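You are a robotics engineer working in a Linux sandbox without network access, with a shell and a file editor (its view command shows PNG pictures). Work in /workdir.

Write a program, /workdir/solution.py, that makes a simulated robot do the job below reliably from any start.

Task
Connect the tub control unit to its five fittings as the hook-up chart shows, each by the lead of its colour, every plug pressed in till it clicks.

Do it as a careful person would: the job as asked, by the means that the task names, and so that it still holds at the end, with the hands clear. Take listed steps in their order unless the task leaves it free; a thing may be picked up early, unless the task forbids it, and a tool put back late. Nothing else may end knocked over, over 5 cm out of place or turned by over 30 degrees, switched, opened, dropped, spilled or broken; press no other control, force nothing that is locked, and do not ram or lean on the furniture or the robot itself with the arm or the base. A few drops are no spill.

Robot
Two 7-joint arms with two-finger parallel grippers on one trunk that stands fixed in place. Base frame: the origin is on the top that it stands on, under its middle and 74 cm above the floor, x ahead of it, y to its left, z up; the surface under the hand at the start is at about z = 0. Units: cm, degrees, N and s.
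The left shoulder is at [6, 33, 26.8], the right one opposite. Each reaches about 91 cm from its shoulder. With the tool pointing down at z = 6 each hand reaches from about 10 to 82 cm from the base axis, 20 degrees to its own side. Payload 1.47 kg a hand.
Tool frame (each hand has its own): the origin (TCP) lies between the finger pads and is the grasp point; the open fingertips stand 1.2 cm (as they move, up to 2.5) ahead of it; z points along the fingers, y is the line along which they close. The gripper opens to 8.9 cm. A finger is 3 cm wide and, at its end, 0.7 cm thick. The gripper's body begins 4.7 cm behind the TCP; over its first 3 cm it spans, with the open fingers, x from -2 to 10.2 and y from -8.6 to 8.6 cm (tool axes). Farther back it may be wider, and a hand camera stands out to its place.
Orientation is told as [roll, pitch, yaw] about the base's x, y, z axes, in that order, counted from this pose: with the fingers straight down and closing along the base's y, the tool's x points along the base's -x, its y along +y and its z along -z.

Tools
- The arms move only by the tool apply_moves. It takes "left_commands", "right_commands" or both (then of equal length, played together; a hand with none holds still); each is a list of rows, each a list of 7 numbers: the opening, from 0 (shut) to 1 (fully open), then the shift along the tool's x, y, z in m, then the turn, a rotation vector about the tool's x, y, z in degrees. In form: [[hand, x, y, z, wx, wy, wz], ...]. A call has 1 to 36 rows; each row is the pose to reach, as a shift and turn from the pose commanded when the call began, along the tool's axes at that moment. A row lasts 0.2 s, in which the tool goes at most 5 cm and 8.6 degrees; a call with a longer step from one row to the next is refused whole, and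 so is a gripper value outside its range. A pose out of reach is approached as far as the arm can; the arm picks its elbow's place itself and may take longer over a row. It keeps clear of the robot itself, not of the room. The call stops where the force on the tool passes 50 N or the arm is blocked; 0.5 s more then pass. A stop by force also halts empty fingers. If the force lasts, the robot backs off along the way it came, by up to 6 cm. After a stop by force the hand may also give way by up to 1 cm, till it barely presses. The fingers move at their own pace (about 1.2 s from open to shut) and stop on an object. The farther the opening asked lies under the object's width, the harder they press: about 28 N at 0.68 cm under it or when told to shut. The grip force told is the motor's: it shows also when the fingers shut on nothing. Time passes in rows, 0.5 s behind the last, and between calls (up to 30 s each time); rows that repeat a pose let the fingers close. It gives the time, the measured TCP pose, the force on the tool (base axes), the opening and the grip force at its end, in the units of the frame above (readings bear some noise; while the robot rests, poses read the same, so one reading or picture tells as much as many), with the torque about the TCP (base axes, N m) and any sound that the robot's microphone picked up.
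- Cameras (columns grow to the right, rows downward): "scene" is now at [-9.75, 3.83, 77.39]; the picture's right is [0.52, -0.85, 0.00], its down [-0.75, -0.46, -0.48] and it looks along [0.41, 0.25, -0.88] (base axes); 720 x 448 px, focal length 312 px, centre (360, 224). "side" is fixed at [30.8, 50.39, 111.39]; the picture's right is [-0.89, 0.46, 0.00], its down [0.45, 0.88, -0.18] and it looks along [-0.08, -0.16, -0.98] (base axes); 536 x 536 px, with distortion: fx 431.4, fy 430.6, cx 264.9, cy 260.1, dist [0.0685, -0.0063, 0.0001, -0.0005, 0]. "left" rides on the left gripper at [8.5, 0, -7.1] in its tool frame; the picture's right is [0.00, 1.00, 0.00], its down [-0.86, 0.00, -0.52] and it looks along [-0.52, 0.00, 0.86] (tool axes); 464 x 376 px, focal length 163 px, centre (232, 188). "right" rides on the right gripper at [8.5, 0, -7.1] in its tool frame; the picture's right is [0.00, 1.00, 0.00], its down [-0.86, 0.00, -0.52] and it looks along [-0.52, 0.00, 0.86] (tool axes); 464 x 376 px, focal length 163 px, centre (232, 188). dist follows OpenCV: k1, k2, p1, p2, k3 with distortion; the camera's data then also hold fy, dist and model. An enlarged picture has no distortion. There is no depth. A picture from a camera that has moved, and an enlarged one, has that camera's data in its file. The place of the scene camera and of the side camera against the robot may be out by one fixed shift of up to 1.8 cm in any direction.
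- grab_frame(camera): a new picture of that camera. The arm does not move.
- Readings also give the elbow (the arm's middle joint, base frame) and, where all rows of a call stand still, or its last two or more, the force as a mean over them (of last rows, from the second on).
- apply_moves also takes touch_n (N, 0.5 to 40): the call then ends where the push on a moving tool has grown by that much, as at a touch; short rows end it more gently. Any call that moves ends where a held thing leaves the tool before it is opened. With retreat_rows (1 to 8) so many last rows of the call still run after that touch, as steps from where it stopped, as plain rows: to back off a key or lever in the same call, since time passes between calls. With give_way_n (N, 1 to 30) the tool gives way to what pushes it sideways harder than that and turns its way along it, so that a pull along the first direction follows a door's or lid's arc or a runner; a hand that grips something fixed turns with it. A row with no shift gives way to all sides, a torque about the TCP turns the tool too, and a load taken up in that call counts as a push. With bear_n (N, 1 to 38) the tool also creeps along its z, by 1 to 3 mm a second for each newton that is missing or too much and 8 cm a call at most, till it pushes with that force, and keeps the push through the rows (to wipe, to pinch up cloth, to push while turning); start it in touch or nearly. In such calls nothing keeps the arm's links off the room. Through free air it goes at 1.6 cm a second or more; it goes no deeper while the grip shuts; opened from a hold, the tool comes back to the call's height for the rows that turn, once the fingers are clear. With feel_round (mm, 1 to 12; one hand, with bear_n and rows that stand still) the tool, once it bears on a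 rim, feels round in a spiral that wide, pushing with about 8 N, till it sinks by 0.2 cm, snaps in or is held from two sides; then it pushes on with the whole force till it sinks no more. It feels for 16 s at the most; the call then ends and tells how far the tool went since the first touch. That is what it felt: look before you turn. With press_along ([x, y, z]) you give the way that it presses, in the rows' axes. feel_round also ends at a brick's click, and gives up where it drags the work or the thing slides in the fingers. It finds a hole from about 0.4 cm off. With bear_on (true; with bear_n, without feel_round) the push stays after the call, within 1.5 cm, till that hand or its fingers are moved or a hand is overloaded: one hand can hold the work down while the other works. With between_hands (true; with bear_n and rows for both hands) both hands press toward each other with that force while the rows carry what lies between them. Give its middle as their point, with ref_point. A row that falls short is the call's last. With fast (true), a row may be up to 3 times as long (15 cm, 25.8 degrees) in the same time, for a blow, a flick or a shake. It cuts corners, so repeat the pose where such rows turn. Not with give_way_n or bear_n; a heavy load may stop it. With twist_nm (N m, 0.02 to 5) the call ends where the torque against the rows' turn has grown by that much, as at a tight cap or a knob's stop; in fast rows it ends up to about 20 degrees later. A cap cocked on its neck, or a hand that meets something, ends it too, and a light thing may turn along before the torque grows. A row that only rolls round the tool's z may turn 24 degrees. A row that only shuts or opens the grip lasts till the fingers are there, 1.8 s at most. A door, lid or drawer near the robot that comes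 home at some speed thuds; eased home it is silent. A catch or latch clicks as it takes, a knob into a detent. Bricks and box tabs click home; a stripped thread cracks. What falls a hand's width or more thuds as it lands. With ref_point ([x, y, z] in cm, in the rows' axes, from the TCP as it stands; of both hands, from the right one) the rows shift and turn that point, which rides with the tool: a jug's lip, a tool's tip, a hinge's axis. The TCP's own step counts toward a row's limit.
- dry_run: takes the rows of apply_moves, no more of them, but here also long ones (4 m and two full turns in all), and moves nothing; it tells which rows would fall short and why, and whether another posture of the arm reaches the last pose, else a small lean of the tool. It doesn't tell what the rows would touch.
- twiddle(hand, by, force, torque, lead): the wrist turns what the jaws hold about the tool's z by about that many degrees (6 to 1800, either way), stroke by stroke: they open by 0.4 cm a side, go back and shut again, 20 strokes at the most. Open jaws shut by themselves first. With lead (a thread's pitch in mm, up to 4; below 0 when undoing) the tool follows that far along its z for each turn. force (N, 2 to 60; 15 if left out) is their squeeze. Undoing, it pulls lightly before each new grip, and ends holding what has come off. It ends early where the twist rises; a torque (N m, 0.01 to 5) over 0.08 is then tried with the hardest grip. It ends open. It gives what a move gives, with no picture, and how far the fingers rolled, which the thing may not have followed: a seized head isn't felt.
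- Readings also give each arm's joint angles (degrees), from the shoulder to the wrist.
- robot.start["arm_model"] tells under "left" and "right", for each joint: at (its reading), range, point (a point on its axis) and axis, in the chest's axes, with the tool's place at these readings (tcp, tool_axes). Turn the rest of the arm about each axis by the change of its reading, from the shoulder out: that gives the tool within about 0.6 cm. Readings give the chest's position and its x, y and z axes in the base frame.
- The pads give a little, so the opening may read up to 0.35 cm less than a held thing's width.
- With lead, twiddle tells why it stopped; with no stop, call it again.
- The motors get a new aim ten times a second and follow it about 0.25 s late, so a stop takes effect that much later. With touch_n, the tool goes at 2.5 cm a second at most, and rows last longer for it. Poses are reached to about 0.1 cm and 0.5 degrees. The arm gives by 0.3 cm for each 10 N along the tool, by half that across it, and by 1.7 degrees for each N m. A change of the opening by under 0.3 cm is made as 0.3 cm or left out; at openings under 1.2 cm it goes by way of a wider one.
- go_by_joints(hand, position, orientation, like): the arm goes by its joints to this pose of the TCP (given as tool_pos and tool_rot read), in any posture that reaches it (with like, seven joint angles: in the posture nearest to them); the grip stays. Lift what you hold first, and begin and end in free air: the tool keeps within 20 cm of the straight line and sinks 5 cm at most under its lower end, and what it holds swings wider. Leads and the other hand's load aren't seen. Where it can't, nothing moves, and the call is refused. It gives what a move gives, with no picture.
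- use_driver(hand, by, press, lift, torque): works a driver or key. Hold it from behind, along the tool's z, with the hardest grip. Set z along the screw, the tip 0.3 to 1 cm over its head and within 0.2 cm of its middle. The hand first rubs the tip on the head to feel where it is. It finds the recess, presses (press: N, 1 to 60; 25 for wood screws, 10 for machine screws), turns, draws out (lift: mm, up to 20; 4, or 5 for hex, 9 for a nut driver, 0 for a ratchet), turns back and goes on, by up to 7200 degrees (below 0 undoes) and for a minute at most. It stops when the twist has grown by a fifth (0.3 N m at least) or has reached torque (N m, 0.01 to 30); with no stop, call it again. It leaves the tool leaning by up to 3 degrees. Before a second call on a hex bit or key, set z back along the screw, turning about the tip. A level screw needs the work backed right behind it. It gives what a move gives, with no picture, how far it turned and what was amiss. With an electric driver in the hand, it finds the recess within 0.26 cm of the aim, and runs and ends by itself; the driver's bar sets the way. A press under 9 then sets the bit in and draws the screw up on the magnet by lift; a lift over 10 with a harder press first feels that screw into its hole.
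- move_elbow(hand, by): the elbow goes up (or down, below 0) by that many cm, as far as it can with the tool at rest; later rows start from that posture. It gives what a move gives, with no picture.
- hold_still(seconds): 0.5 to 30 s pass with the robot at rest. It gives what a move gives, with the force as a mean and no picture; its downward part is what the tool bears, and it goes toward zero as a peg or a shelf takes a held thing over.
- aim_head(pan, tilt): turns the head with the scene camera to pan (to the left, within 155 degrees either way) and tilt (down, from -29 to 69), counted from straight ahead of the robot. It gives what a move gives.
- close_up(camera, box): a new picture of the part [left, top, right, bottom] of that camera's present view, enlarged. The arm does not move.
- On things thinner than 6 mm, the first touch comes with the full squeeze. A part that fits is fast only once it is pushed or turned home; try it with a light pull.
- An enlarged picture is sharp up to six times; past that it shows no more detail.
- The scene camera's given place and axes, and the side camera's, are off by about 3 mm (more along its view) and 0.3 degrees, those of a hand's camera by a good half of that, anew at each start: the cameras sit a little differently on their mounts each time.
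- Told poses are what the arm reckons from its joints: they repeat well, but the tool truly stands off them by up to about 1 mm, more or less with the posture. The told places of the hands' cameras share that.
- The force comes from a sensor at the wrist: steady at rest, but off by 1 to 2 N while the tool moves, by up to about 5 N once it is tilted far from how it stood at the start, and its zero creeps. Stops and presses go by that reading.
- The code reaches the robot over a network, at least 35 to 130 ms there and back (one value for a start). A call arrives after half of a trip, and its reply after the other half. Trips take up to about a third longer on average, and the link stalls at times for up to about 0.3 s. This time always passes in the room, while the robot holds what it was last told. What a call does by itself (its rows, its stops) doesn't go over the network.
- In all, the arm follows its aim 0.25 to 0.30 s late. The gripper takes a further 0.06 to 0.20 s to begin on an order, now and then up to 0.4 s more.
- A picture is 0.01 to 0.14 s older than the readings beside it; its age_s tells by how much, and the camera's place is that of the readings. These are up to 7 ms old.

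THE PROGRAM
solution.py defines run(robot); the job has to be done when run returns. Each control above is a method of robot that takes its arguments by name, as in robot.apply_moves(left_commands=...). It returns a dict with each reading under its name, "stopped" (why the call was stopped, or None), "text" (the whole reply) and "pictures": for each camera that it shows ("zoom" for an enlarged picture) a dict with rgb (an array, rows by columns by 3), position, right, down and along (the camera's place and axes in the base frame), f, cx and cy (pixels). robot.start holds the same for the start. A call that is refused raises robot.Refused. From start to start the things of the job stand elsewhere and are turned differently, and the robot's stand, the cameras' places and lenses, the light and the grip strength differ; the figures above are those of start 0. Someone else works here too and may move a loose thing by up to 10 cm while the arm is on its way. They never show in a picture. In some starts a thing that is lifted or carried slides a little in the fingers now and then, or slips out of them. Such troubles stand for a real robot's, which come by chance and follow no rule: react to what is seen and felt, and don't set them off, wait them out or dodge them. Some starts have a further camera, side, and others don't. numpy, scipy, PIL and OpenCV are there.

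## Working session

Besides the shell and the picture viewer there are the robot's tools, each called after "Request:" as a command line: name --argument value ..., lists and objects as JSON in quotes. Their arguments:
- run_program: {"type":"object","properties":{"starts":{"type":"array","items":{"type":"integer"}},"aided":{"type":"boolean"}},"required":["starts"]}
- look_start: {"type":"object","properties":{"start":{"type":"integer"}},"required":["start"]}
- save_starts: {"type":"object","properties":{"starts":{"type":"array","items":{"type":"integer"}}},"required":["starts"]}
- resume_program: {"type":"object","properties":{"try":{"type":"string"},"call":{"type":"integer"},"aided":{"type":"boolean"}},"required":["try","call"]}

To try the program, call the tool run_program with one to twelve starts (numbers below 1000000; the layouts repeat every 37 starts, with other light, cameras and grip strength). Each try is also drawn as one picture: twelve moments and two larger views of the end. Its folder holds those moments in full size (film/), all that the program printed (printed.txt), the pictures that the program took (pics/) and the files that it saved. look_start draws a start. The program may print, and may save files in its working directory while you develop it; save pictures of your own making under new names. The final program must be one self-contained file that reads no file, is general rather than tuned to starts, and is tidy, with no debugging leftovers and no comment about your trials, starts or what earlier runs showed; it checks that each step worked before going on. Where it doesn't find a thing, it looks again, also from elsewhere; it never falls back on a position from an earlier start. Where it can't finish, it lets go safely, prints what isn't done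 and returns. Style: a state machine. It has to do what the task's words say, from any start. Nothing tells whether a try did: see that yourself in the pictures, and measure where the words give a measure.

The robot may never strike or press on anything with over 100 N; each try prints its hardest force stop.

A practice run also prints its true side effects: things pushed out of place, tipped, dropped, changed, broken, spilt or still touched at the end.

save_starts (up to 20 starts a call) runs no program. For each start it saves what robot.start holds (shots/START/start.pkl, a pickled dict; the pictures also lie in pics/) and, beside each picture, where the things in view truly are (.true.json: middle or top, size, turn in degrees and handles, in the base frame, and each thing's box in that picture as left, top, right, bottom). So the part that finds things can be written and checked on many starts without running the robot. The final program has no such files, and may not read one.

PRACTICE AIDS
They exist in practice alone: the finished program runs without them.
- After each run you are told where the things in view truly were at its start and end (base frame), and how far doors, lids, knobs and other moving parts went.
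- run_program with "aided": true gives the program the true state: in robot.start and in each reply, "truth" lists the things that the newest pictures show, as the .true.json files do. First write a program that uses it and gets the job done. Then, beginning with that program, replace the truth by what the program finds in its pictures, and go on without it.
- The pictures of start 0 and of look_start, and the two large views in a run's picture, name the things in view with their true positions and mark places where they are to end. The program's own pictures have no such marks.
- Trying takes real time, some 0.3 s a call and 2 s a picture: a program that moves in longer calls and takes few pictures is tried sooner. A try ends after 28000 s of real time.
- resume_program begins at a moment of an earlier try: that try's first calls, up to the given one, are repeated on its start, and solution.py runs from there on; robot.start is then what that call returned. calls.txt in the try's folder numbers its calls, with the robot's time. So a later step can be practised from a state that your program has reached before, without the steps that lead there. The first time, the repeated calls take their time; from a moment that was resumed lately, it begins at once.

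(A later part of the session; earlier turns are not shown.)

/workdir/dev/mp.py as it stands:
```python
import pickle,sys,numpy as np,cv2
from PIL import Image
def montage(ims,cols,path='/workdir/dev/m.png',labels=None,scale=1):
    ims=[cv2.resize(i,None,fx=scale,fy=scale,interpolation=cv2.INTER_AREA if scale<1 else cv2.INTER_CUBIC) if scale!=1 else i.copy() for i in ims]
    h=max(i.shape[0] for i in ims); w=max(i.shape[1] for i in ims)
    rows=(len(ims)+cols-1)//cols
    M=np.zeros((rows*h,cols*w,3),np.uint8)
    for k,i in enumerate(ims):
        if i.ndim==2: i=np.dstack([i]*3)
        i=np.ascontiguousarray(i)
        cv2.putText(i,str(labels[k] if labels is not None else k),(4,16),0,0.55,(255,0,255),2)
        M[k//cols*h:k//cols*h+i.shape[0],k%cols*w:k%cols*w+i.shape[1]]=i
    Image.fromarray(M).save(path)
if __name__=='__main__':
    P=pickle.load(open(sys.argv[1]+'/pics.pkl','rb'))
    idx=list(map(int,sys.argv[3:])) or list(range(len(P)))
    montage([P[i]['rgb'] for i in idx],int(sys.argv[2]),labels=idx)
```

```bash
cd /workdir && ls && ls dev && wc -l dev/*.py && cat solution.py | head -40
```

```text
dev
old
pics
runs
shots
solution.py
start0
__pycache__
ba0.py
boards.py
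body.py
build.py
cal.py
chart.py
col.py
core.py
dbg.py
ed.py
exp.py
faults.py
harness.py
holds.py
ik.py
insp.py
job.py
lay.py
layouts.pkl
lg.sh
lib.py
m.png
m1.png
m2.png
mkset.py
mock.py
mont.py
mp.py
plugs.py
press.py
rect.py
room.py
scan.py
set028.pkl
set029.pkl
sim2.py
simseq.py
t0.pkl
t1.py
t2.py
t3.py
t4.py
t5.py
t6.py
t7.py
t8.py
takes.py
vd.py
watch.sh
watch.txt
wrap_faults.py
    45 dev/ba0.py
    23 dev/boards.py
   137 dev/body.py
    28 dev/build.py
    34 dev/cal.py
    84 dev/chart.py
    28 dev/col.py
   251 dev/core.py
    25 dev/dbg.py
     7 dev/ed.py
   134 dev/exp.py
    52 dev/faults.py
    95 dev/harness.py
    15 dev/holds.py
    41 dev/ik.py
    14 dev/insp.py
   726 dev/job.py
    25 dev/lay.py
    93 dev/lib.py
    20 dev/mkset.py
    91 dev/mock.py
    14 dev/mont.py
    17 dev/mp.py
   154 dev/plugs.py
    27 dev/press.py
    18 dev/rect.py
    51 dev/room.py
    19 dev/scan.py
    22 dev/sim2.py
    41 dev/simseq.py
    14 dev/t1.py
    21 dev/t2.py
    56 dev/t3.py
    22 dev/t4.py
    18 dev/t5.py
    23 dev/t6.py
    19 dev/t7.py
    13 dev/t8.py
    18 dev/takes.py
    14 dev/vd.py
    15 dev/wrap_faults.py
  2564 total
import sys
sys.path.insert(0,'/workdir/dev')
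from faults import *
from mp import montage
def run(robot):
    J,P,D,state=setup(robot,'/workdir/runs/029_start33/ck/260.pkl')
    b=J.body
    P.aim_head(pan=-15,tilt=52)
    ims=[]
    def snap(tag):
        for c in ('scene','left'):
            r=P.close_up(camera=c,box=[260,100,460,300]) if c=='scene' else P.grab_frame(camera=c)
            ims.append(r['pictures']['zoom' if c=='scene' else c]['rgb'])
        T=P.truth if isinstance(P.truth,list) else P.truth['things']
        print(tag,[(t['centre'],t.get('tilt')) for t in T if t['name']=='orange plug' and t['centre'][2]<30])
    J.hang('right'); plug=J.see_hanging('left'); snap('seen')
    b.grip['left']=5/FULL_OPENING
    *near,grip=J.way_to_take('left',plug,working_hold(40))
    b.move('left',near[0]); snap('n0')
    b.move('left',near[1]); snap('n1')
    b.move('left',grip,step=1.5,settle=3); snap('grip')
    b.rest(1); snap('grip')
    b.set_opening('left',0); snap('shut')
    save('ims',ims)
```

```bash
cd /workdir && cat dev/job.py | sed -n 1,380p
```

```text
import time
from contextlib import suppress
from body import *
from room import *

# ---------------------------------------------------------------- the job

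# Each hand watches its side of the table from its post, and keeps out of the other's way at its park.
POST = {'left': upright([32, 62, 36], 90), 'right': upright([32, 2, 36], 90)}
PARK = {'left': upright([0, 76, 36], 90), 'right': upright([38, -35, 36], -20)}
OVERVIEW = upright([26, 21, 36], 90, 15)
BOARD_LOOKOUTS = (upright([30, 18, 35], 180), upright([36, 22, 42], 180), upright([28, 10, 40], 90))
CHART_LOOKOUTS = [viewpoint(lens, target, [1, 0, 0]) for lens, target in (
    ([35, 33, 55], [60, 30, 23]), ([30, 24, 52], [60, 18, 20]), ([30, 42, 52], [60, 42, 20]))]
LEAD_LOOKOUTS = [('left', POST['left']), ('right', POST['right']),
                 ('left', upright([50, 52, 36], 90)), ('right', upright([48, 8, 35], 90)),
                 ('right', upright([22, 14, 36], 90)), ('right', upright([38, -22, 36], 90)),
                 ('left', upright([12, 66, 36], 90))]
LAST_LOOKOUTS = [('left', upright([28, 42, 38], 90)), ('right', OVERVIEW)]     # for a lead that has fallen on the board

# Where a lead's free plug is let hang for each hand to take, where that hand waits, and the side that it comes from.
STATIONS = {'left': np.array([[38, -14, 16.5], [36, -16, 16.5], [35, -19, 16.5], [34, -22, 16.5]]),
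            'right': np.array([[35, -7, 13.5], [33, -9, 12.5], [30, -11, 12]])}
WAITS = {'left': upright([30, 12, 38], 70), 'right': PARK['right']}
TAKES_FROM = {'left': 55, 'right': -45}
VIEWS_FROM = {'left': (95, 42), 'right': (-17, -73)}

# The side toward which the gripper leans at each socket, from the row's direction toward up the slope.
LEANS_TO = {1: 90, 2: 65, 3: 80, 4: 94, 5: 60, 'KEYPAD': 0, 'DRAIN': 30, 'LEVEL': 80, 'LIGHT': 75, 'HEAT': 35}
# In this order no plug stands where a hand needs room, and no cord sags over a port that a long pin has to reach.
ORDER = ('DRAIN', 'KEYPAD', 'HEAT', 'LEVEL', 'LIGHT')
SETBACKS_A_LEAD = 15
SETBACKS_A_LIFT = 5
MOST_STEPS = 600


def working_hold(lean=40):
    """A plug's pose in the tool frame for plugging in: it leans toward the camera and stands out past the fingers."""
    axis = np.array([np.sin(np.radians(lean)), 0, np.cos(np.radians(lean))])
    point = np.array([0, 0, 0.9])
    front = point + (([1.5, 0, 2.5] - point) @ axis + 0.5) * axis
    return Pose(front, frame(axis, np.cross([0, 1, 0], axis)))


WORKING_HOLD = working_hold()
QUARTER_TURN = Pose([0, 0, 0], turn(UP, 90))


def tool_for(front, axis, side, hold=WORKING_HOLD):
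    """Tool pose that holds a plug there, with the gripper toward the given side of it."""
    return Pose(front, frame(axis, side)) * hold.inverse()


def level_tool(place, side):
    return tool_for(np.array(place, float), -UP, heading(side))


def way_out(tool, socket):
    """Two poses by which open fingers leave a plug that stands in its socket."""
    side = across(-tool.z, socket.z)
    return tool.shifted(1.0 * socket.z + 2 * side), tool.shifted(3.5 * socket.z + 4.5 * side)


class Hold:
    """How a plug sits in a hand: its pose in the tool frame, with y across the fingers."""

    def __init__(self, pose, narrow, meant_to_work=False):
        self.pose, self.narrow = pose, narrow
        self.tries_left = 2 if meant_to_work else 0

    def plug(self, tool):
        return tool * self.pose * QUARTER_TURN if self.narrow else tool * self.pose

    @property
    def working(self):
        """Whether the plug can be pressed in like this: gripped deep enough, with fingers and camera clear."""
        aside, _, ahead = WORKING_HOLD.local(middle_of(self.pose)) + UP * BODY / 2
        lean = np.degrees(np.arctan2(self.pose.z[0], self.pose.z[2]))
        return self.tries_left > 0 and abs(aside) < 1.0 and -0.3 < ahead < 0.8 and 20 < lean < 47


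def in_fingers(tool, plug):
    """A plug's pose in the tool frame, midway between the fingers."""
    inside = tool.inverse() * plug
    return Pose(inside.p * [1, 0, 1], frame(inside.z * [1, 0, 1], np.cross([0, 1, 0], inside.z)))


class Press:
    """A hand's push of a plug into a socket, by feel. It begins at rest, just over the socket."""

    def __init__(self, body, hand, hold, socket, pin):
        self.body, self.hand, self.hold, self.socket, self.pin = body, hand, hold, socket, pin
        self.mouth = 0.8 * pin - 0.15       # a plug that is lower than this has its pin in the hole
        self.at_rest, body.sounds = body.force(hand), []

    clicked = property(lambda self: bool(self.body.sounds))
    place = property(lambda self: self.socket.local(self.hold.plug(self.body.pose(self.hand)).p))
    push = property(lambda self: (self.body.force(self.hand) - self.at_rest) @ self.socket.R)
    entered = property(lambda self: self.clicked or self.place[2] <= self.mouth and np.hypot(*self.place[:2]) < 1.3)

    def find_hole(self):
        """Sets the pin down, and feels round if it meets the rim. Tells whether it is in."""
        body, hand = self.body, self.hand
        body.attempt(hand, body.pose(hand).shifted((0.4 - self.place[2]) * self.socket.z), step=0.25, touch_n=4)
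        body.rest(0.5)
        if self.place[2] < self.pin - 0.2:
            self.sink(self.mouth, 12)
        if not self.entered:
            body.nudge(hand, np.zeros(3), 10, bear_n=8, feel_round=6, press_along=self.hold.pose.z.tolist())
            body.rest(0.5)
            if self.pin < LONG:     # a long pin that is pressed on the rim turns the plug in the fingers
                self.sink(self.mouth, 22)
        return self.entered

    def sink(self, height, most):
        """Creeps on, giving way sideways, till the plug clicks or is that low or takes that many newtons."""
        for _ in range(40):
            if self.clicked or self.place[2] <= height or self.push[2] > most or self.body.state['stopped']:
                return
            stride = 0.35 if 1.0 < self.place[2] < self.pin - 0.35 else 0.2
            self.body.nudge(self.hand, self.socket.R @ [*np.clip(0.022 * self.push[:2], -0.15, 0.15), -stride])

    def ease(self):
        for _ in range(4):
            if self.push[2] > 5:
                self.body.nudge(self.hand, self.socket.R @ (self.push * [0.015, 0.015, 0.025]))

    def leave(self):
        self.ease()
        self.body.attempt(self.hand, self.body.pose(self.hand).shifted((self.pin + 1.2 - self.place[2]) * self.socket.z),
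                          step=0.5)


class Job:
    """A state machine: each state is a method that does one step and names the next state."""

    def __init__(self, robot):
        self.body = Body(robot)
        self.board = self.chart = None
        self.rows, self.todo = [], []       # the chart's rows (colour, port, fitting): all, and those still to do
        self.held = {}                      # hand: its hold on a plug of the present lead
        self.seated = {}                    # socket: the tool pose and the hold with which its plug clicked in
        self.tried_grips, self.missed = [], set()
        self.setbacks = self.twist = 0

    def run(self, state='survey'):
        for _ in range(MOST_STEPS):
            try:
                state = getattr(self, state)()
            except (Setback, self.body.robot.Refused) as trouble:
                print(f'Setback in "{state}": {trouble}')
                self.setbacks += 1
                if state == 'take':
                    self.twist = wrap(self.twist + getattr(trouble, 'twist', 25), 150)
                state = 'give_up' if state == 'recover' and self.setbacks > SETBACKS_A_LEAD else 'recover'
            if state == 'done':
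                break
        self.report()

    def report(self):
        undone = [row for row in self.rows if not {*row[1:]} <= {*self.seated}]
        for colour, port, fitting in undone:
            print(f'Not done: the {colour} lead from port {port} to {fitting}.')
        if not undone:
            print('All five leads are plugged in.' if self.rows else 'Not done: the board or the chart was not made out.')

    colour = property(lambda self: self.todo[0][0])
    port = property(lambda self: self.todo[0][1])
    fitting = property(lambda self: self.todo[0][2])
    plugged = property(lambda self: [name for name in self.todo[0][1:] if name in self.seated])

    # ------------------------------------------------------------ states

    def survey(self):
        """Finds the board, and with its sockets the mounting errors of both hand cameras."""
        body, sightings = self.body, []
        body.move_both({'left': [POST['left']], 'right': [BOARD_LOOKOUTS[self.setbacks % 3]]})
        guess = search_board(body.look('right'))
        if guess is None:
            raise Setback('the board was not found')
        middle = board_pose(*guess).at([0, 5.4, 0])
        views = {'right': (([0, 0, 0], None), ([2, -19, 32], [0, 1, 0]), ([0, -29, 20], [0, 1, 1])),
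                 'left': (([4, 18, 32], [0, 1, 0]), ([12, 8, 30], [1, 0, 0]), ([8, -12, 30], [1, -1, 0]))}
        for hand in ('right', 'left'):
            for offset, side in views[hand]:
                if side:
                    body.move(hand, viewpoint(middle + offset, middle, side), settle=3)
                board = board_pose(*guess)
                points = socket_points(board)
                for group in ([0, 1, 2, 5, 6], [3, 4, 7, 8, 9]):
                    picture = body.look_at(hand, points[group], 12)
                    pixels = [(index, hole_pixel(picture, Pose(points[index], board.R))) for index in group]
                    sightings += [(hand, picture, index, pixel) for index, pixel in pixels if pixel is not None]
                if len(sightings) >= 4:
                    guess, mounts, misses = fit_board(guess, sightings)
            if hand == 'right':
                body.move(hand, upright([32, -20, 36], 90))
        if len(sightings) < 24 or np.median(misses) > 0.06:
            raise Setback('the sockets were not seen well enough')
        self.board, body.mount, self.setbacks = board_pose(*guess), mounts, 0
        return 'read_chart'

    def read_chart(self):
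        """Finds the chart, and reads which lead goes from which port to which fitting."""
        self.body.move('left', CHART_LOOKOUTS[self.setbacks % 3], settle=3)
        chart = locate_chart(self.body.look('left'))
        if chart is None:
            raise Setback('the chart was not found')
        rows = read_rows(self.body.look_at('left', grid(chart, 20, 10, 10), 2), chart)
        if rows is None:
            raise Setback('the chart could not be read')
        self.chart, self.rows, self.setbacks = chart, rows, 0
        self.todo = sorted(rows, key=lambda row: ORDER.index(row[2]))
        return 'choose'

    def choose(self):
        """Names the next step from what the hands hold and what is plugged in."""
        self.held = {hand: hold for hand, hold in self.held.items() if self.body.holds_plug(hand)}
        if not self.todo:
            return 'finish'
        if len(self.plugged) == 2:
            return 'inspect'
        if self.plugged:
            return 'plug_fitting' if 'right' in self.held and self.held['right'].working else 'unplug'
        if len(self.held) < 2:
            return 'take' if self.held else 'pick'
        return 'plug_port' if all(hold.working for hold in self.held.values()) else 'let_hang'

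    def next_lead(self):
        self.todo.pop(0)
        self.tried_grips, self.setbacks, self.twist = [], 0, 0
        return 'choose'

    def pick(self):
        """Lifts the lead by one of its plugs, gripped from above."""
        body = self.body
        for hand in HANDS:
            self.go_to(hand, POST[hand])
        hand, plug, grip = self.find_grip()
        # From the second try on the fingers hug the plug, to get down between it and whatever lies beside it.
        body.grip[hand] = (3.5 if not self.tried_grips else 2.2 if self.colour == FLAT else 2.0) / FULL_OPENING
        self.tried_grips.append(grip)
        pictures = []
        aside = min((grip.y, -grip.y), key=lambda way: abs(grip.p[0] + 8 * way[0] - 30))
        for place in ([*(grip.p + 8 * aside)[:2], 25], [*grip.p[:2], max(grip.p[2] + 10, 15)]):
            body.move(hand, *([] if pictures else [Pose([*place[:2], 34], grip.R)]), Pose(place, grip.R), settle=3)
            pictures.append(body.look_at(hand, around(middle_of(plug), 3.0), 0))
        plug, quality = fit_plug(self.colour, pictures, plug, [0.6, 0.6, 0.6, 12, 12, 8])
        if quality < 0.7:
            raise Setback('the plug is not where it was')
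        if middle_of(plug)[2] < RADIUS + 0.7:
            plug = plug_pose(middle_of(plug) * [1, 1, 0] + RADIUS * UP, plug.z * [1, 1, 0], np.cross(UP, plug.z))
        grip = min((option for _, option in self.grips(hand, plug)), key=lambda option: apart(option, grip), default=None)
        if grip is None:
            raise Setback('there is no room round the plug')
        body.move(hand, grip.shifted(3 * UP), step=3.0)
        if not body.attempt(hand, grip, step=1.0, touch_n=6) and apart(body.pose(hand), grip) > 0.7:
            raise Setback('the fingers met something on the way down')
        body.set_opening(hand, 0)
        if not body.holds_plug(hand):
            raise Setback('the fingers did not close on the plug')
        self.held[hand] = Hold(in_fingers(body.pose(hand), plug), self.is_narrow(hand))
        out = (grip.p - SHOULDER[hand]) * [1, 1, 0]
        top = SHOULDER[hand] * [1, 1, 0] + unit(out) * np.clip(np.linalg.norm(out), 28, 46) + 45 * UP
        body.move(hand, Pose([*grip.p[:2], 28], grip.R), upright(top, figures_of(grip)[5]), step=2.5, smooth=True)
        return 'choose'

    def take(self):
        """Lets the free plug hang at the station and takes it with the other hand, ready for plugging in."""
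        body, (holder,) = self.body, self.held
        taker = OTHER[holder]
        self.hang(holder)
        plug = self.see_hanging(taker)
        # A little more lean keeps the gripper off the bowed cord of a long plug, and lets the right arm reach the keypad.
        wanted = working_hold(44 if PIN[self.colour] > LONG or (taker, self.fitting) == ('right', 'KEYPAD') else 40)
        body.grip[taker] = 5 / FULL_OPENING
        *near, grip = self.way_to_take(taker, plug, wanted)
        body.move(taker, *near)
        body.move(taker, grip, step=1.5, settle=3)
        body.set_opening(taker, 0)
        hold = Hold(wanted, self.is_narrow(taker), True)
        if not body.holds_plug(taker):
            raise Setback('the fingers did not close on the plug')
        if taker == 'right' and hold.narrow:
            raise Setback('the plug was taken by its narrow way', twist=70)
        if not self.check_hold(taker, hold):
            raise Setback('the plug does not sit right in the fingers')
        self.held[taker], self.twist = hold, 0
        return 'choose'

    def let_hang(self):
        """The hand with the unfit hold lets its plug down and lets go, to take it anew."""
        body = self.body
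        giver = next(hand for hand, hold in self.held.items() if not hold.working)
        holder = OTHER[giver]
        if body.pose('left').p[1] > 15:
            body.move_both(self.line_up(self.socket(self.port).p[1]), step=3.0)
            body.move_both(self.line_up(7), step=3.0)
        aside = heading(100 if giver == 'left' else -100)
        cord = -(body.pose(giver) * self.held[giver].pose).z
        astray = wrap(bearing(-aside) - bearing(cord)) * (cord[2] < 0.8)
        lowered = Pose(self.station(giver) + 12 * aside + 11 * UP,
                       turn(UP, astray - np.clip(astray, -45, 45)) @ body.pose(giver).R)
        middle = (self.station('left') + self.station('right')) / 2 + 14 * UP
        body.move_both({giver: [Pose(middle + 10 * aside + 3 * UP, lowered.R), lowered],
                        holder: [Pose(middle - 10 * aside - 3 * UP, body.pose(holder).R), self.hanger(holder)]},
                       step=2.5, swing=6.0)
        body.set_opening(giver, 5)
        del self.held[giver]
        body.move(giver, lowered.shifted(8 * aside + 5 * UP))
        body.raise_elbow(giver)
        body.rest(10)
        return 'choose'

    def plug_port(self):
        """Both hands carry the lead to the board, and the left one plugs it into its port."""
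        body = self.body
        if body.pose('left').p[1] < 15:
            for y in (7, self.socket(self.port).p[1]):
                body.move_both(self.line_up(y), step=3.0)
                for hand in HANDS:
                    body.raise_elbow(hand)
        body.move_both({'left': [self.above('left', self.port)], 'right': [self.beside(self.port)]}, step=3.0)
        if not self.check_hold('right', self.held['right']):
            raise Setback('the plug has slid in the right hand')
        self.plug_in('left', self.port)
        body.move('left', upright([30, 58, 38], 60))
        self.go_to('left', PARK['left'])
        return 'choose'

    def plug_fitting(self):
        """The right hand plugs its end in, coming over the top of the other cords."""
        body, above = self.body, self.above('right', self.fitting)
        start = body.pose('right')
        if apart(start, above) > 10:
            body.move('right', *(Pose([*(start.p + share * (above.p - start.p))[:2], 23.5], pose.R)
                                 for share, pose in ((0.3, start), (0.8, above))), step=3.0)
        body.move('right', above, step=3.0)
        self.plug_in('right', self.fitting)
        body.move('right', upright([36, 8, 37], -10))
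        return 'choose'

    def inspect(self):
        """Looks whether all plugs that have clicked still stand in their sockets. One that doesn't is to be done anew."""
        body = self.body
        self.go_to('right', OVERVIEW)
        picture = body.look_at('right', socket_points(self.board), 20)
        for row in self.rows:
            for name in [name for name in row[1:] if name in self.seated]:
                socket = self.socket(name)
                if colour_share(picture, row[0], socket.at([[[0, 0, z] for z in np.arange(0.5, 4, 0.2)]])) > 0.25:
                    continue
                if hole_pixel(body.look_at('right', around(socket.p, 2.5)), socket) is not None:
                    del self.seated[name]
                    self.todo += [row] * (row not in self.todo)
        return 'next_lead' if len(self.plugged) == 2 else 'choose'

    def unplug(self):
        """Takes the lead's one seated plug out again, as its other end can only be taken well when it hangs."""
        body, (name,) = self.body, self.plugged
        socket, (grip, hold) = self.socket(name), self.seated[name]
        if 'right' in self.held:
            tool, beside = body.pose('right'), self.beside(self.port)
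            body.move('right', *(Pose([*pose.p[:2], 24], pose.R) for pose in (tool, beside)), beside, step=3.0)
        else:
            self.go_to('right', PARK['right'])
        self.go_to('left', POST['left'])
        near, clear = way_out(grip, socket)
        body.grip['left'] = 2.8 / FULL_OPENING
        body.move('left', upright([32, 50, 40], 30), *self.line_up(socket.p[1])['left'])
        body.raise_elbow('left')
        body.move('left', clear.shifted(6 * UP), clear, step=2.5)
        body.attempt('left', near, grip.shifted(0.1 * socket.z), step=1.0, touch_n=10)
        body.set_opening('left', 0)
        tool = body.pose('left')
        if body.opening('left') < 1.0 and apart(tool, grip) < 1.0:
            del self.seated[name]
        if not body.holds_plug('left'):
            raise Setback('the fingers did not close on the plug')
        body.attempt('left', tool.shifted((PIN[self.colour] + 2.5) * socket.z), step=0.3)
```

```bash
cd /workdir && cat dev/job.py | sed -n 380,800p
```

```text
        body.attempt('left', tool.shifted((PIN[self.colour] + 2.5) * socket.z), step=0.3)
        if not body.holds_plug('left'):
            raise Setback('the plug stayed in its socket')
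        del self.seated[name]
        self.held['left'] = Hold(in_fingers(tool, grip * hold.pose), hold.narrow)
        body.move('left', self.above('left', name), step=2.0)
        return 'choose'

    def recover(self):
        """Brings the empty hands into free air. A lead that goes wrong time and again is laid down and begun anew."""
        self.held = {hand: hold for hand, hold in self.held.items() if self.body.holds_plug(hand)}
        for hand in HANDS:
            if hand not in self.held:
                self.withdraw(hand)
        if self.setbacks >= SETBACKS_A_LEAD:
            return 'give_up'
        if self.setbacks % SETBACKS_A_LIFT == 0:
            self.lay_down()
        return 'choose' if self.chart else 'read_chart' if self.board else 'survey'

    def give_up(self):
        self.lay_down()
        return 'next_lead' if self.todo else 'done'

    def finish(self):
        for hand in HANDS:
            self.go_to(hand, POST[hand])
        return 'done'

    # ------------------------------------------------------------ getting clear

    def withdraw(self, hand):
        """Takes an empty hand away from the hanging lead, or up from the table or the board."""
        body, tool = self.body, self.body.pose(hand)
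        if body.grip[hand] == 0:
            body.set_opening(hand, 3.5)
        if OTHER[hand] in self.held and tool.p[1] < 0 and tool.p[2] > 8:
            if np.linalg.norm(tool.p - self.station(hand)) < 10:
                body.attempt(hand, tool.shifted(8 * unit(tool.x * [1, 1, 0]) + 3 * UP), step=3.0)
        elif tool.p[2] < 25:
            back = tool.shifted(-4 * tool.z)
            self.draw_back(hand, back, Pose([*back.p[:2], 30], back.R))

    def lay_down(self):
        """Lowers what the hands hold to the table, and lets go."""
        body = self.body
        if len(self.held) == 2:
            if body.pose('left').p[1] > 15:
                body.follow(self.line_up(self.socket(self.port).p[1]), step=3.0)
            body.follow(self.line_up(7), step=3.0)
            del self.held['left']
            body.set_opening('left', 5)
            body.attempt('left', WAITS['left'])
        for hand in list(self.held):
            if self.port in self.seated:
                high = self.beside(self.port).shifted(5 * UP)
                low = high.shifted([-2, 0, -19])
            else:
                with suppress(Setback):
                    self.hang(hand)
                high = body.pose(hand)
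                low = upright([28, -14, 4], figures_of(high)[5])
            del self.held[hand]
            body.attempt(hand, high, low, step=2.5, touch_n=6)
            self.withdraw(hand)

    # ------------------------------------------------------------ picking up

    def go_to(self, hand, pose):
        """Takes an empty hand to an upright pose high up, with its elbow over its line from the shoulder."""
        body, out = self.body, bearing(pose.p - SHOULDER[hand])
        if apart(body.pose(hand), pose) > 1:
            sign = 1 if hand == 'right' else -1
            body.assume(hand, pose, [sign * out, -15, 0, 110, 0, 85, -sign * wrap(bearing(pose.x) - out)])
        if body.grip[hand] < 1:
            body.set_opening(hand, FULL_OPENING)

    def solids(self):
        return board_solids(self.board) + [chart_solid(self.chart)]

    def lying_plugs(self, picture, on_board):
        """The plugs of the present lead that a picture shows on the table, or on the board: (score, pose)."""
        if on_board:
            masks, extent = [colour_mask(picture, self.colour)], (23, 13)
            planes = [Pose(self.board.at([0, 7, RADIUS - depth]), self.board.R) for depth in (0, SLAB_DEPTH)]
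        else:
            masks, extent = colour_masks(picture, self.colour), (36, 32)
            planes = [Pose([*picture.pose.p[:2], RADIUS], np.eye(3))]
        spots = [(*spot, plane) for plane in planes for mask in masks
                 for spot in spot_plugs(picture, mask, plane, *extent, np.arange(0, 360, 12))]
        found = []
        for score, middle, axis, plane in sorted(spots, key=lambda spot: -spot[0]):
            room = distance_to(self.solids(), np.linspace(middle + 0.5 * UP, picture.pose.p, 60))
            new = all(angle(middle - picture.pose.p, middle_of(plug) - picture.pose.p) > 2 for _, plug in found)
            if new and room.min() > -0.5 and (room[0] < 1.8 or not on_board):
                found.append((score, plug_pose(middle, axis, np.cross(plane.z, axis))))
        return found[:2]

    def grips(self, hand, plug):
        """The ways to grip a lying plug that keep clear of board and chart, each with its merit."""
        points, solids = gripper_points(3.5), self.solids()
        for camera_to_tip in (False, True):
            for lean in (0, 15, 30, 42, -15, -30, -42):
                grip = grip_from_above(plug, camera_to_tip, lean)
                outside = grip.at(points)
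                room = distance_to(solids, outside[outside[:, 2] > middle_of(plug)[2] - 0.3]).min()
                roll = abs(wrap(figures_of(grip)[5] - bearing(grip.p - SHOULDER[hand])))
                if room > 0 and roll < 160 and outside[:, 2].min() > -0.3:
                    yield min(room, 2.0) - abs(lean) / 50 - max(roll - 100, 0) / 40, grip

    def find_grip(self):
        """Looks for the lead from one lookout after another. Gives the hand, the plug and the grip to use."""
        body = self.body
        for looker, lookout in LEAD_LOOKOUTS + LAST_LOOKOUTS:
            self.go_to(looker, lookout)
            picture, options = body.look(looker), []
            for score, plug in self.lying_plugs(picture, (looker, lookout) in LAST_LOOKOUTS):
                hand = 'left' if plug.p[1] > 30 else 'right'
                if hand == looker and score > 0.6:
                    score -= self.clutter(picture, plug)
                    options += [(score + merit - sum(1 / (0.5 + apart(grip, old) / 5) for old in self.tried_grips),
                                 hand, plug, grip) for merit, grip in self.grips(hand, plug)]
            for _, hand, plug, grip in sorted(options, key=lambda option: -option[0])[:8]:
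                if body.can_reach(hand, Pose([*grip.p[:2], 34], grip.R), grip):
                    return hand, plug, grip
            self.go_to(looker, POST[looker])
        raise Setback(f'no {self.colour} plug was found within reach')

    def clutter(self, picture, plug):
        """How much of any lead lies where the fingers would go, in square cm."""
        beside = Pose(middle_of(plug), frame(UP, plug.z))
        points = np.concatenate([grid(beside.shifted(side * beside.y), 1.8, 0.6, 0.1) for side in (-1.8, 1.8)])
        leads = np.max([colour_mask(picture, colour) for colour in SHADES], 0)
        return picture.sample(leads.astype(np.float32), points).sum() * 0.1 ** 2

    def is_narrow(self, hand):
        return self.colour == FLAT and self.body.opening(hand) < 1.6

    # ------------------------------------------------------------ changing holds

    def room_beside_chart(self, tools, opening):
        points = gripper_points(opening)
        return min(distance_to([chart_solid(self.chart)], tool.at(points)).min() for tool in tools)

    def station(self, taker):
        """The first of a hand's stations round which it has room beside the chart."""
        for station in STATIONS[taker]:
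            tools = [level_tool(station + [2, 2, -4], side) for side in VIEWS_FROM[taker]]
            tools = [tool.shifted(-back * tool.z) for tool in tools for back in (0, 7, 14)]
            if self.room_beside_chart(tools, FULL_OPENING) > 2:
                break
        return station

    def hanger(self, hand):
        """The pose from which a hand's lead hangs with its free plug at the station, turned well for the other hand."""
        hold = self.held[hand]
        if hand == 'right':
            side = -35
        elif self.colour == FLAT:
            side = 45 if hold.narrow else -50
        else:
            side = 25 if hold.pose.z[0] > 0 else -50
        tool = upright([0, 0, 0], side + self.twist, 18)
        cord = -tool.R @ hold.pose.z
        return tool.shifted(self.station(OTHER[hand]) - 6.8 * unit(cord * [1, 1, 0]) + (31.5 - 4 * cord[2]) * UP)

    def hang(self, holder):
        """Brings the lead to the station, high over the board, while the other hand keeps away."""
        body, goal = self.body, self.hanger(holder)
        taker, start = OTHER[holder], body.pose(holder)
        if apart(start, goal) < 2:
            return
        self.go_to(taker, WAITS[taker] if taker == 'right' or body.pose(taker).p[1] < 8 else POST[taker])
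        way = [Pose([33, start.p[1], 48], start.R)] * int(start.p[2] < 35 and start.p[1] > 0)
        way += [upright([34, 55, 54], 30, 15)] * int(start.p[1] > 45) + [upright([35, 8, 54], -30, 15)] * int(start.p[1] > 15)
        body.move(holder, *way, goal, step=3.0, swing=6.0, smooth=True)
        self.go_to(taker, WAITS[taker])

    def spot_hanging(self, taker, middle):
        """Where a hand's camera shows the hanging plug, about as far away as the place given: its middle and axis."""
        picture = self.body.look(taker)
        out = unit((picture.pose.p - middle) * [1, 1, 0])
        masks = colour_masks(picture, self.colour)
        planes = [Pose(middle + near * out, frame(out, np.cross(UP, out))) for near in (-4, 0, 4)]
        spots = [spot for plane in planes for mask in masks
                 for spot in spot_plugs(picture, mask, plane, 11, 10, np.arange(-130, -49, 10))]
        if not spots:
            raise Setback('the hanging plug was not seen')
        return max(spots, key=lambda spot: spot[0])[1:]

    def still_view(self, taker, middle):
        """An enlarged picture of the hanging plug once it has stopped swinging, with its middle and axis."""
        for wait in range(7):
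            if wait:
                self.body.rest(5)
            seen, axis = self.spot_hanging(taker, middle)
            places = []
            for _ in range(3):
                picture = self.body.look_at(taker, [seen + 4 * UP, seen - 4 * UP])
                points = grid(Pose(seen, picture.pose.R), 2.2, 2.6, 0.03)
                weights = picture.sample(sum(colour_masks(picture, self.colour)).astype(np.float32), points)
                places.append(np.tensordot(weights, points - seen, 2) / (weights.sum() + 1))
                time.sleep(0.15)
            if np.linalg.norm(np.ptp(places, axis=0)) < 0.08:
                break
        return picture, seen, axis

    def see_hanging(self, taker):
        """The pose of the hanging plug, from two sides."""
        body, holder = self.body, OTHER[taker]
        middle, pictures, rays = self.station(taker), [], []
        body.grip[taker] = 1.0
        for side, back in zip(VIEWS_FROM[taker], (16, 13)):
            tool = level_tool(middle - UP * BODY / 2, side)
            body.move(taker, tool.shifted(-back * tool.z), settle=4)
            picture, middle, axis = self.still_view(taker, middle)
            rays.append((picture.pose.p, unit(middle - picture.pose.p)))
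            pictures.append(picture)
        middle = crossing(*rays)
        wide = bearing(body.pose(holder).y) + 90 * self.held[holder].narrow
        fits = [fit_plug(self.colour, pictures, plug_pose(middle, axis, heading(wide + roll)), [1, 1, 1, 25, 25, 20])
                for roll in ((0, -30, 30) if self.colour == FLAT else (0,))]
        plug, quality = max(fits, key=lambda fit: fit[1] - abs(wrap(bearing(fit[0].y) - wide, 180)) / 1500)
        if quality < 0.8:
            raise Setback('the hanging plug was not seen well enough')
        return plug

    def way_to_take(self, taker, plug, wanted):
        """The poses by which a hand comes to the hanging plug.

        It avoids the side to which the tip points: the cord bends back over that side, and the gripper would push it.
        """
        usual = TAKES_FROM[taker]
        sides = [plug.x, -plug.x, plug.y, -plug.y] if self.colour == FLAT else [
            across(heading(usual + off), plug.z) for off in range(-45, 46, 15)]
        sides = [side for side in sides if abs(wrap(bearing(side) - usual)) < 58]
        for side in sorted(sides, key=lambda side: (wrap(bearing(side) - usual) / 45) ** 2 + max(14 * side[2] - 1, 0) ** 2):
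            if side[2] > 0.2 and self.twist == 0 and (self.colour != FLAT or taker == 'left'):
                break
            grip = tool_for(plug.p, plug.z, side, wanted)
            way = [grip.shifted(4 * side - 6 * grip.z), grip.shifted(4 * side), grip]
            if self.room_beside_chart(way, 5) > 1 and self.body.can_reach(taker, *way):
                return way
        raise Setback('the plug hangs awkwardly', twist=45 * np.sign(wrap(bearing(plug.z) - usual)))

    def check_hold(self, hand, hold, doubtful=False):
        """Corrects a hold by what the hand's camera shows, and tells whether it will do for plugging in.

        One view tells well how far the plug has slid along itself, but its depth and its lean only roughly.
        """
        tool = self.body.pose(hand)
        expected = hold.plug(tool)
        picture = self.body.look_at(hand, expected.at([[0, 0, 2.5], [0, 0, -5.5]]), 10)
        leeway = [0.01, 0.8, 0.8, 8, 0.1, 0.1] if hold.narrow else [0.8, 0.01, 0.8, 0.1, 8, 0.1]
        fits = [fit_plug(self.colour, [picture], expected.shifted(ahead * expected.z), leeway) for ahead in (0, -1, 1)]
        plug, quality = max(fits, key=lambda fit: fit[1] - apart(fit[0], expected) / 60)
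        seen = in_fingers(tool, plug)
        aside, _, ahead = hold.pose.local(middle_of(seen)) + UP * BODY / 2
        if quality < 0.6 or not self.body.holds_plug(hand):
            hold.tries_left = 0
        elif doubtful or abs(aside) > 0.85 or angle(seen.z, hold.pose.z) > 14:
            hold.pose = seen
        elif abs(ahead) > 0.25:
            hold.pose = hold.pose.shifted(ahead * hold.pose.z)
        return hold.working

    # ------------------------------------------------------------ plugging in

    def socket(self, name):
        return Pose(self.board.at([*SOCKETS[name], 0]), self.board.R)

    def over(self, hand, name, height):
        """The tool pose that holds a hand's plug with its front face that high over a socket."""
        socket, lean = self.socket(name), LEANS_TO[name]
        if self.colour == FLAT and self.held[hand].narrow != (lean == 90):
            lean += 90
        return tool_for(socket.at([0, 0, height]), -socket.z, socket.R @ heading(lean), self.held[hand].pose)

    def above(self, hand, name):
        """The tool pose from which a plug comes down to a socket; half upright, it keeps the wrist off the shoulder."""
        hold, socket = self.held[hand].pose, self.socket(name)
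        side, up = (self.over(hand, name, 0) * hold).x, unit(socket.z + UP)
        return tool_for(socket.p + (PIN[self.colour] + 6) * up, -up, side, hold)

    def beside(self, port):
        """Where the right hand waits with its end of the lead while the left one is at a port."""
        x, y, _ = self.socket(port).p
        return level_tool([x, y - 16, 19], -60)

    def line_up(self, y):
        """Ways to where both hands hold the lead between them, high enough to pass over the board."""
        return {'left': [level_tool([34, y - 2, 26], 15)], 'right': [level_tool([36, y - 21, 26], -55)]}

    def plug_in(self, hand, name):
        """Finds the hole, presses the plug in till it clicks, and lets go."""
        body, socket, hold, pin = self.body, self.socket(name), self.held[hand], PIN[self.colour]
        if not self.check_hold(hand, hold):
            raise Setback('the plug has slid in the fingers')
        hover, high = self.over(hand, name, pin + 0.9), self.above(hand, name)
        side = across(-hover.z, socket.z)
        if name in self.missed:
            self.rake(hand, name)
        # A sweep to and fro just over the socket sheds any cord that has got under the plug.
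        body.attempt(hand, hover.shifted(2.2 * side), hover.shifted(-1.0 * side), step=1.5)
        # A hold is known least well along the camera's view, so the search for the hole goes that way.
        for aside in (0, 0.6, -0.6):
            body.move(hand, hover.shifted(aside * side), settle=3)
            body.move(hand, hover.shifted(aside * side - 0.3 * socket.z), settle=4)
            press = Press(body, hand, hold, socket, pin)
            if press.find_hole():
                press.sink(-0.45, 40)
                break
            press.leave()
        if not press.clicked:
            press.leave()
            body.move(hand, high, step=2.0)
            self.missed.add(name)
            hold.tries_left -= 1
            self.check_hold(hand, hold, doubtful=True)
            raise Setback('the plug did not click')
        press.ease()
        self.seated[name] = (body.pose(hand), self.held.pop(hand))
        body.set_opening(hand, 2.8)
        near, clear = way_out(body.pose(hand), socket)
        self.draw_back(hand, near, clear, Pose([*clear.p[:2], 30], high.R))

    def rake(self, hand, name):
        """Draws the pin down the slope across a socket, just clear of its face, to take away a cord that lies there."""
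        socket, low = self.socket(name), self.over(hand, name, PIN[self.colour] + 0.15)
        start = low.shifted(2.5 * socket.y)
        end = Pose(socket.at([0, -5, 0]), turn(socket.x, -10) @ socket.R) * socket.inverse() * low
        self.body.attempt(hand, start.shifted(2 * socket.z), start, end, step=1.0, touch_n=6)
        self.body.move(hand, self.body.pose(hand).shifted(5 * socket.z), self.above(hand, name), step=2.0)

    def draw_back(self, hand, *way):
        """Draws a hand back gently from among the cords. If one catches on camera or fingers, it slips out of the loop."""
        body = self.body
        for _ in range(5):
            body.attempt(hand, *way, step=1.5, touch_n=6)
            if not body.state['stopped']:
                return
            tool, pull = body.pose(hand), body.force(hand)
            slack = tool.shifted(2 * unit(pull * [1, 1, 0]))
            out = -tool.x if abs(pull @ tool.z) > abs(pull @ tool.x) else -tool.z
            body.attempt(hand, slack, slack.shifted(7 * out), step=1.5, touch_n=10)
            way = [Pose([*body.pose(hand).p[:2], way[-1].p[2]], way[-1].R)]
        raise Setback('a cord has caught on the hand')
```

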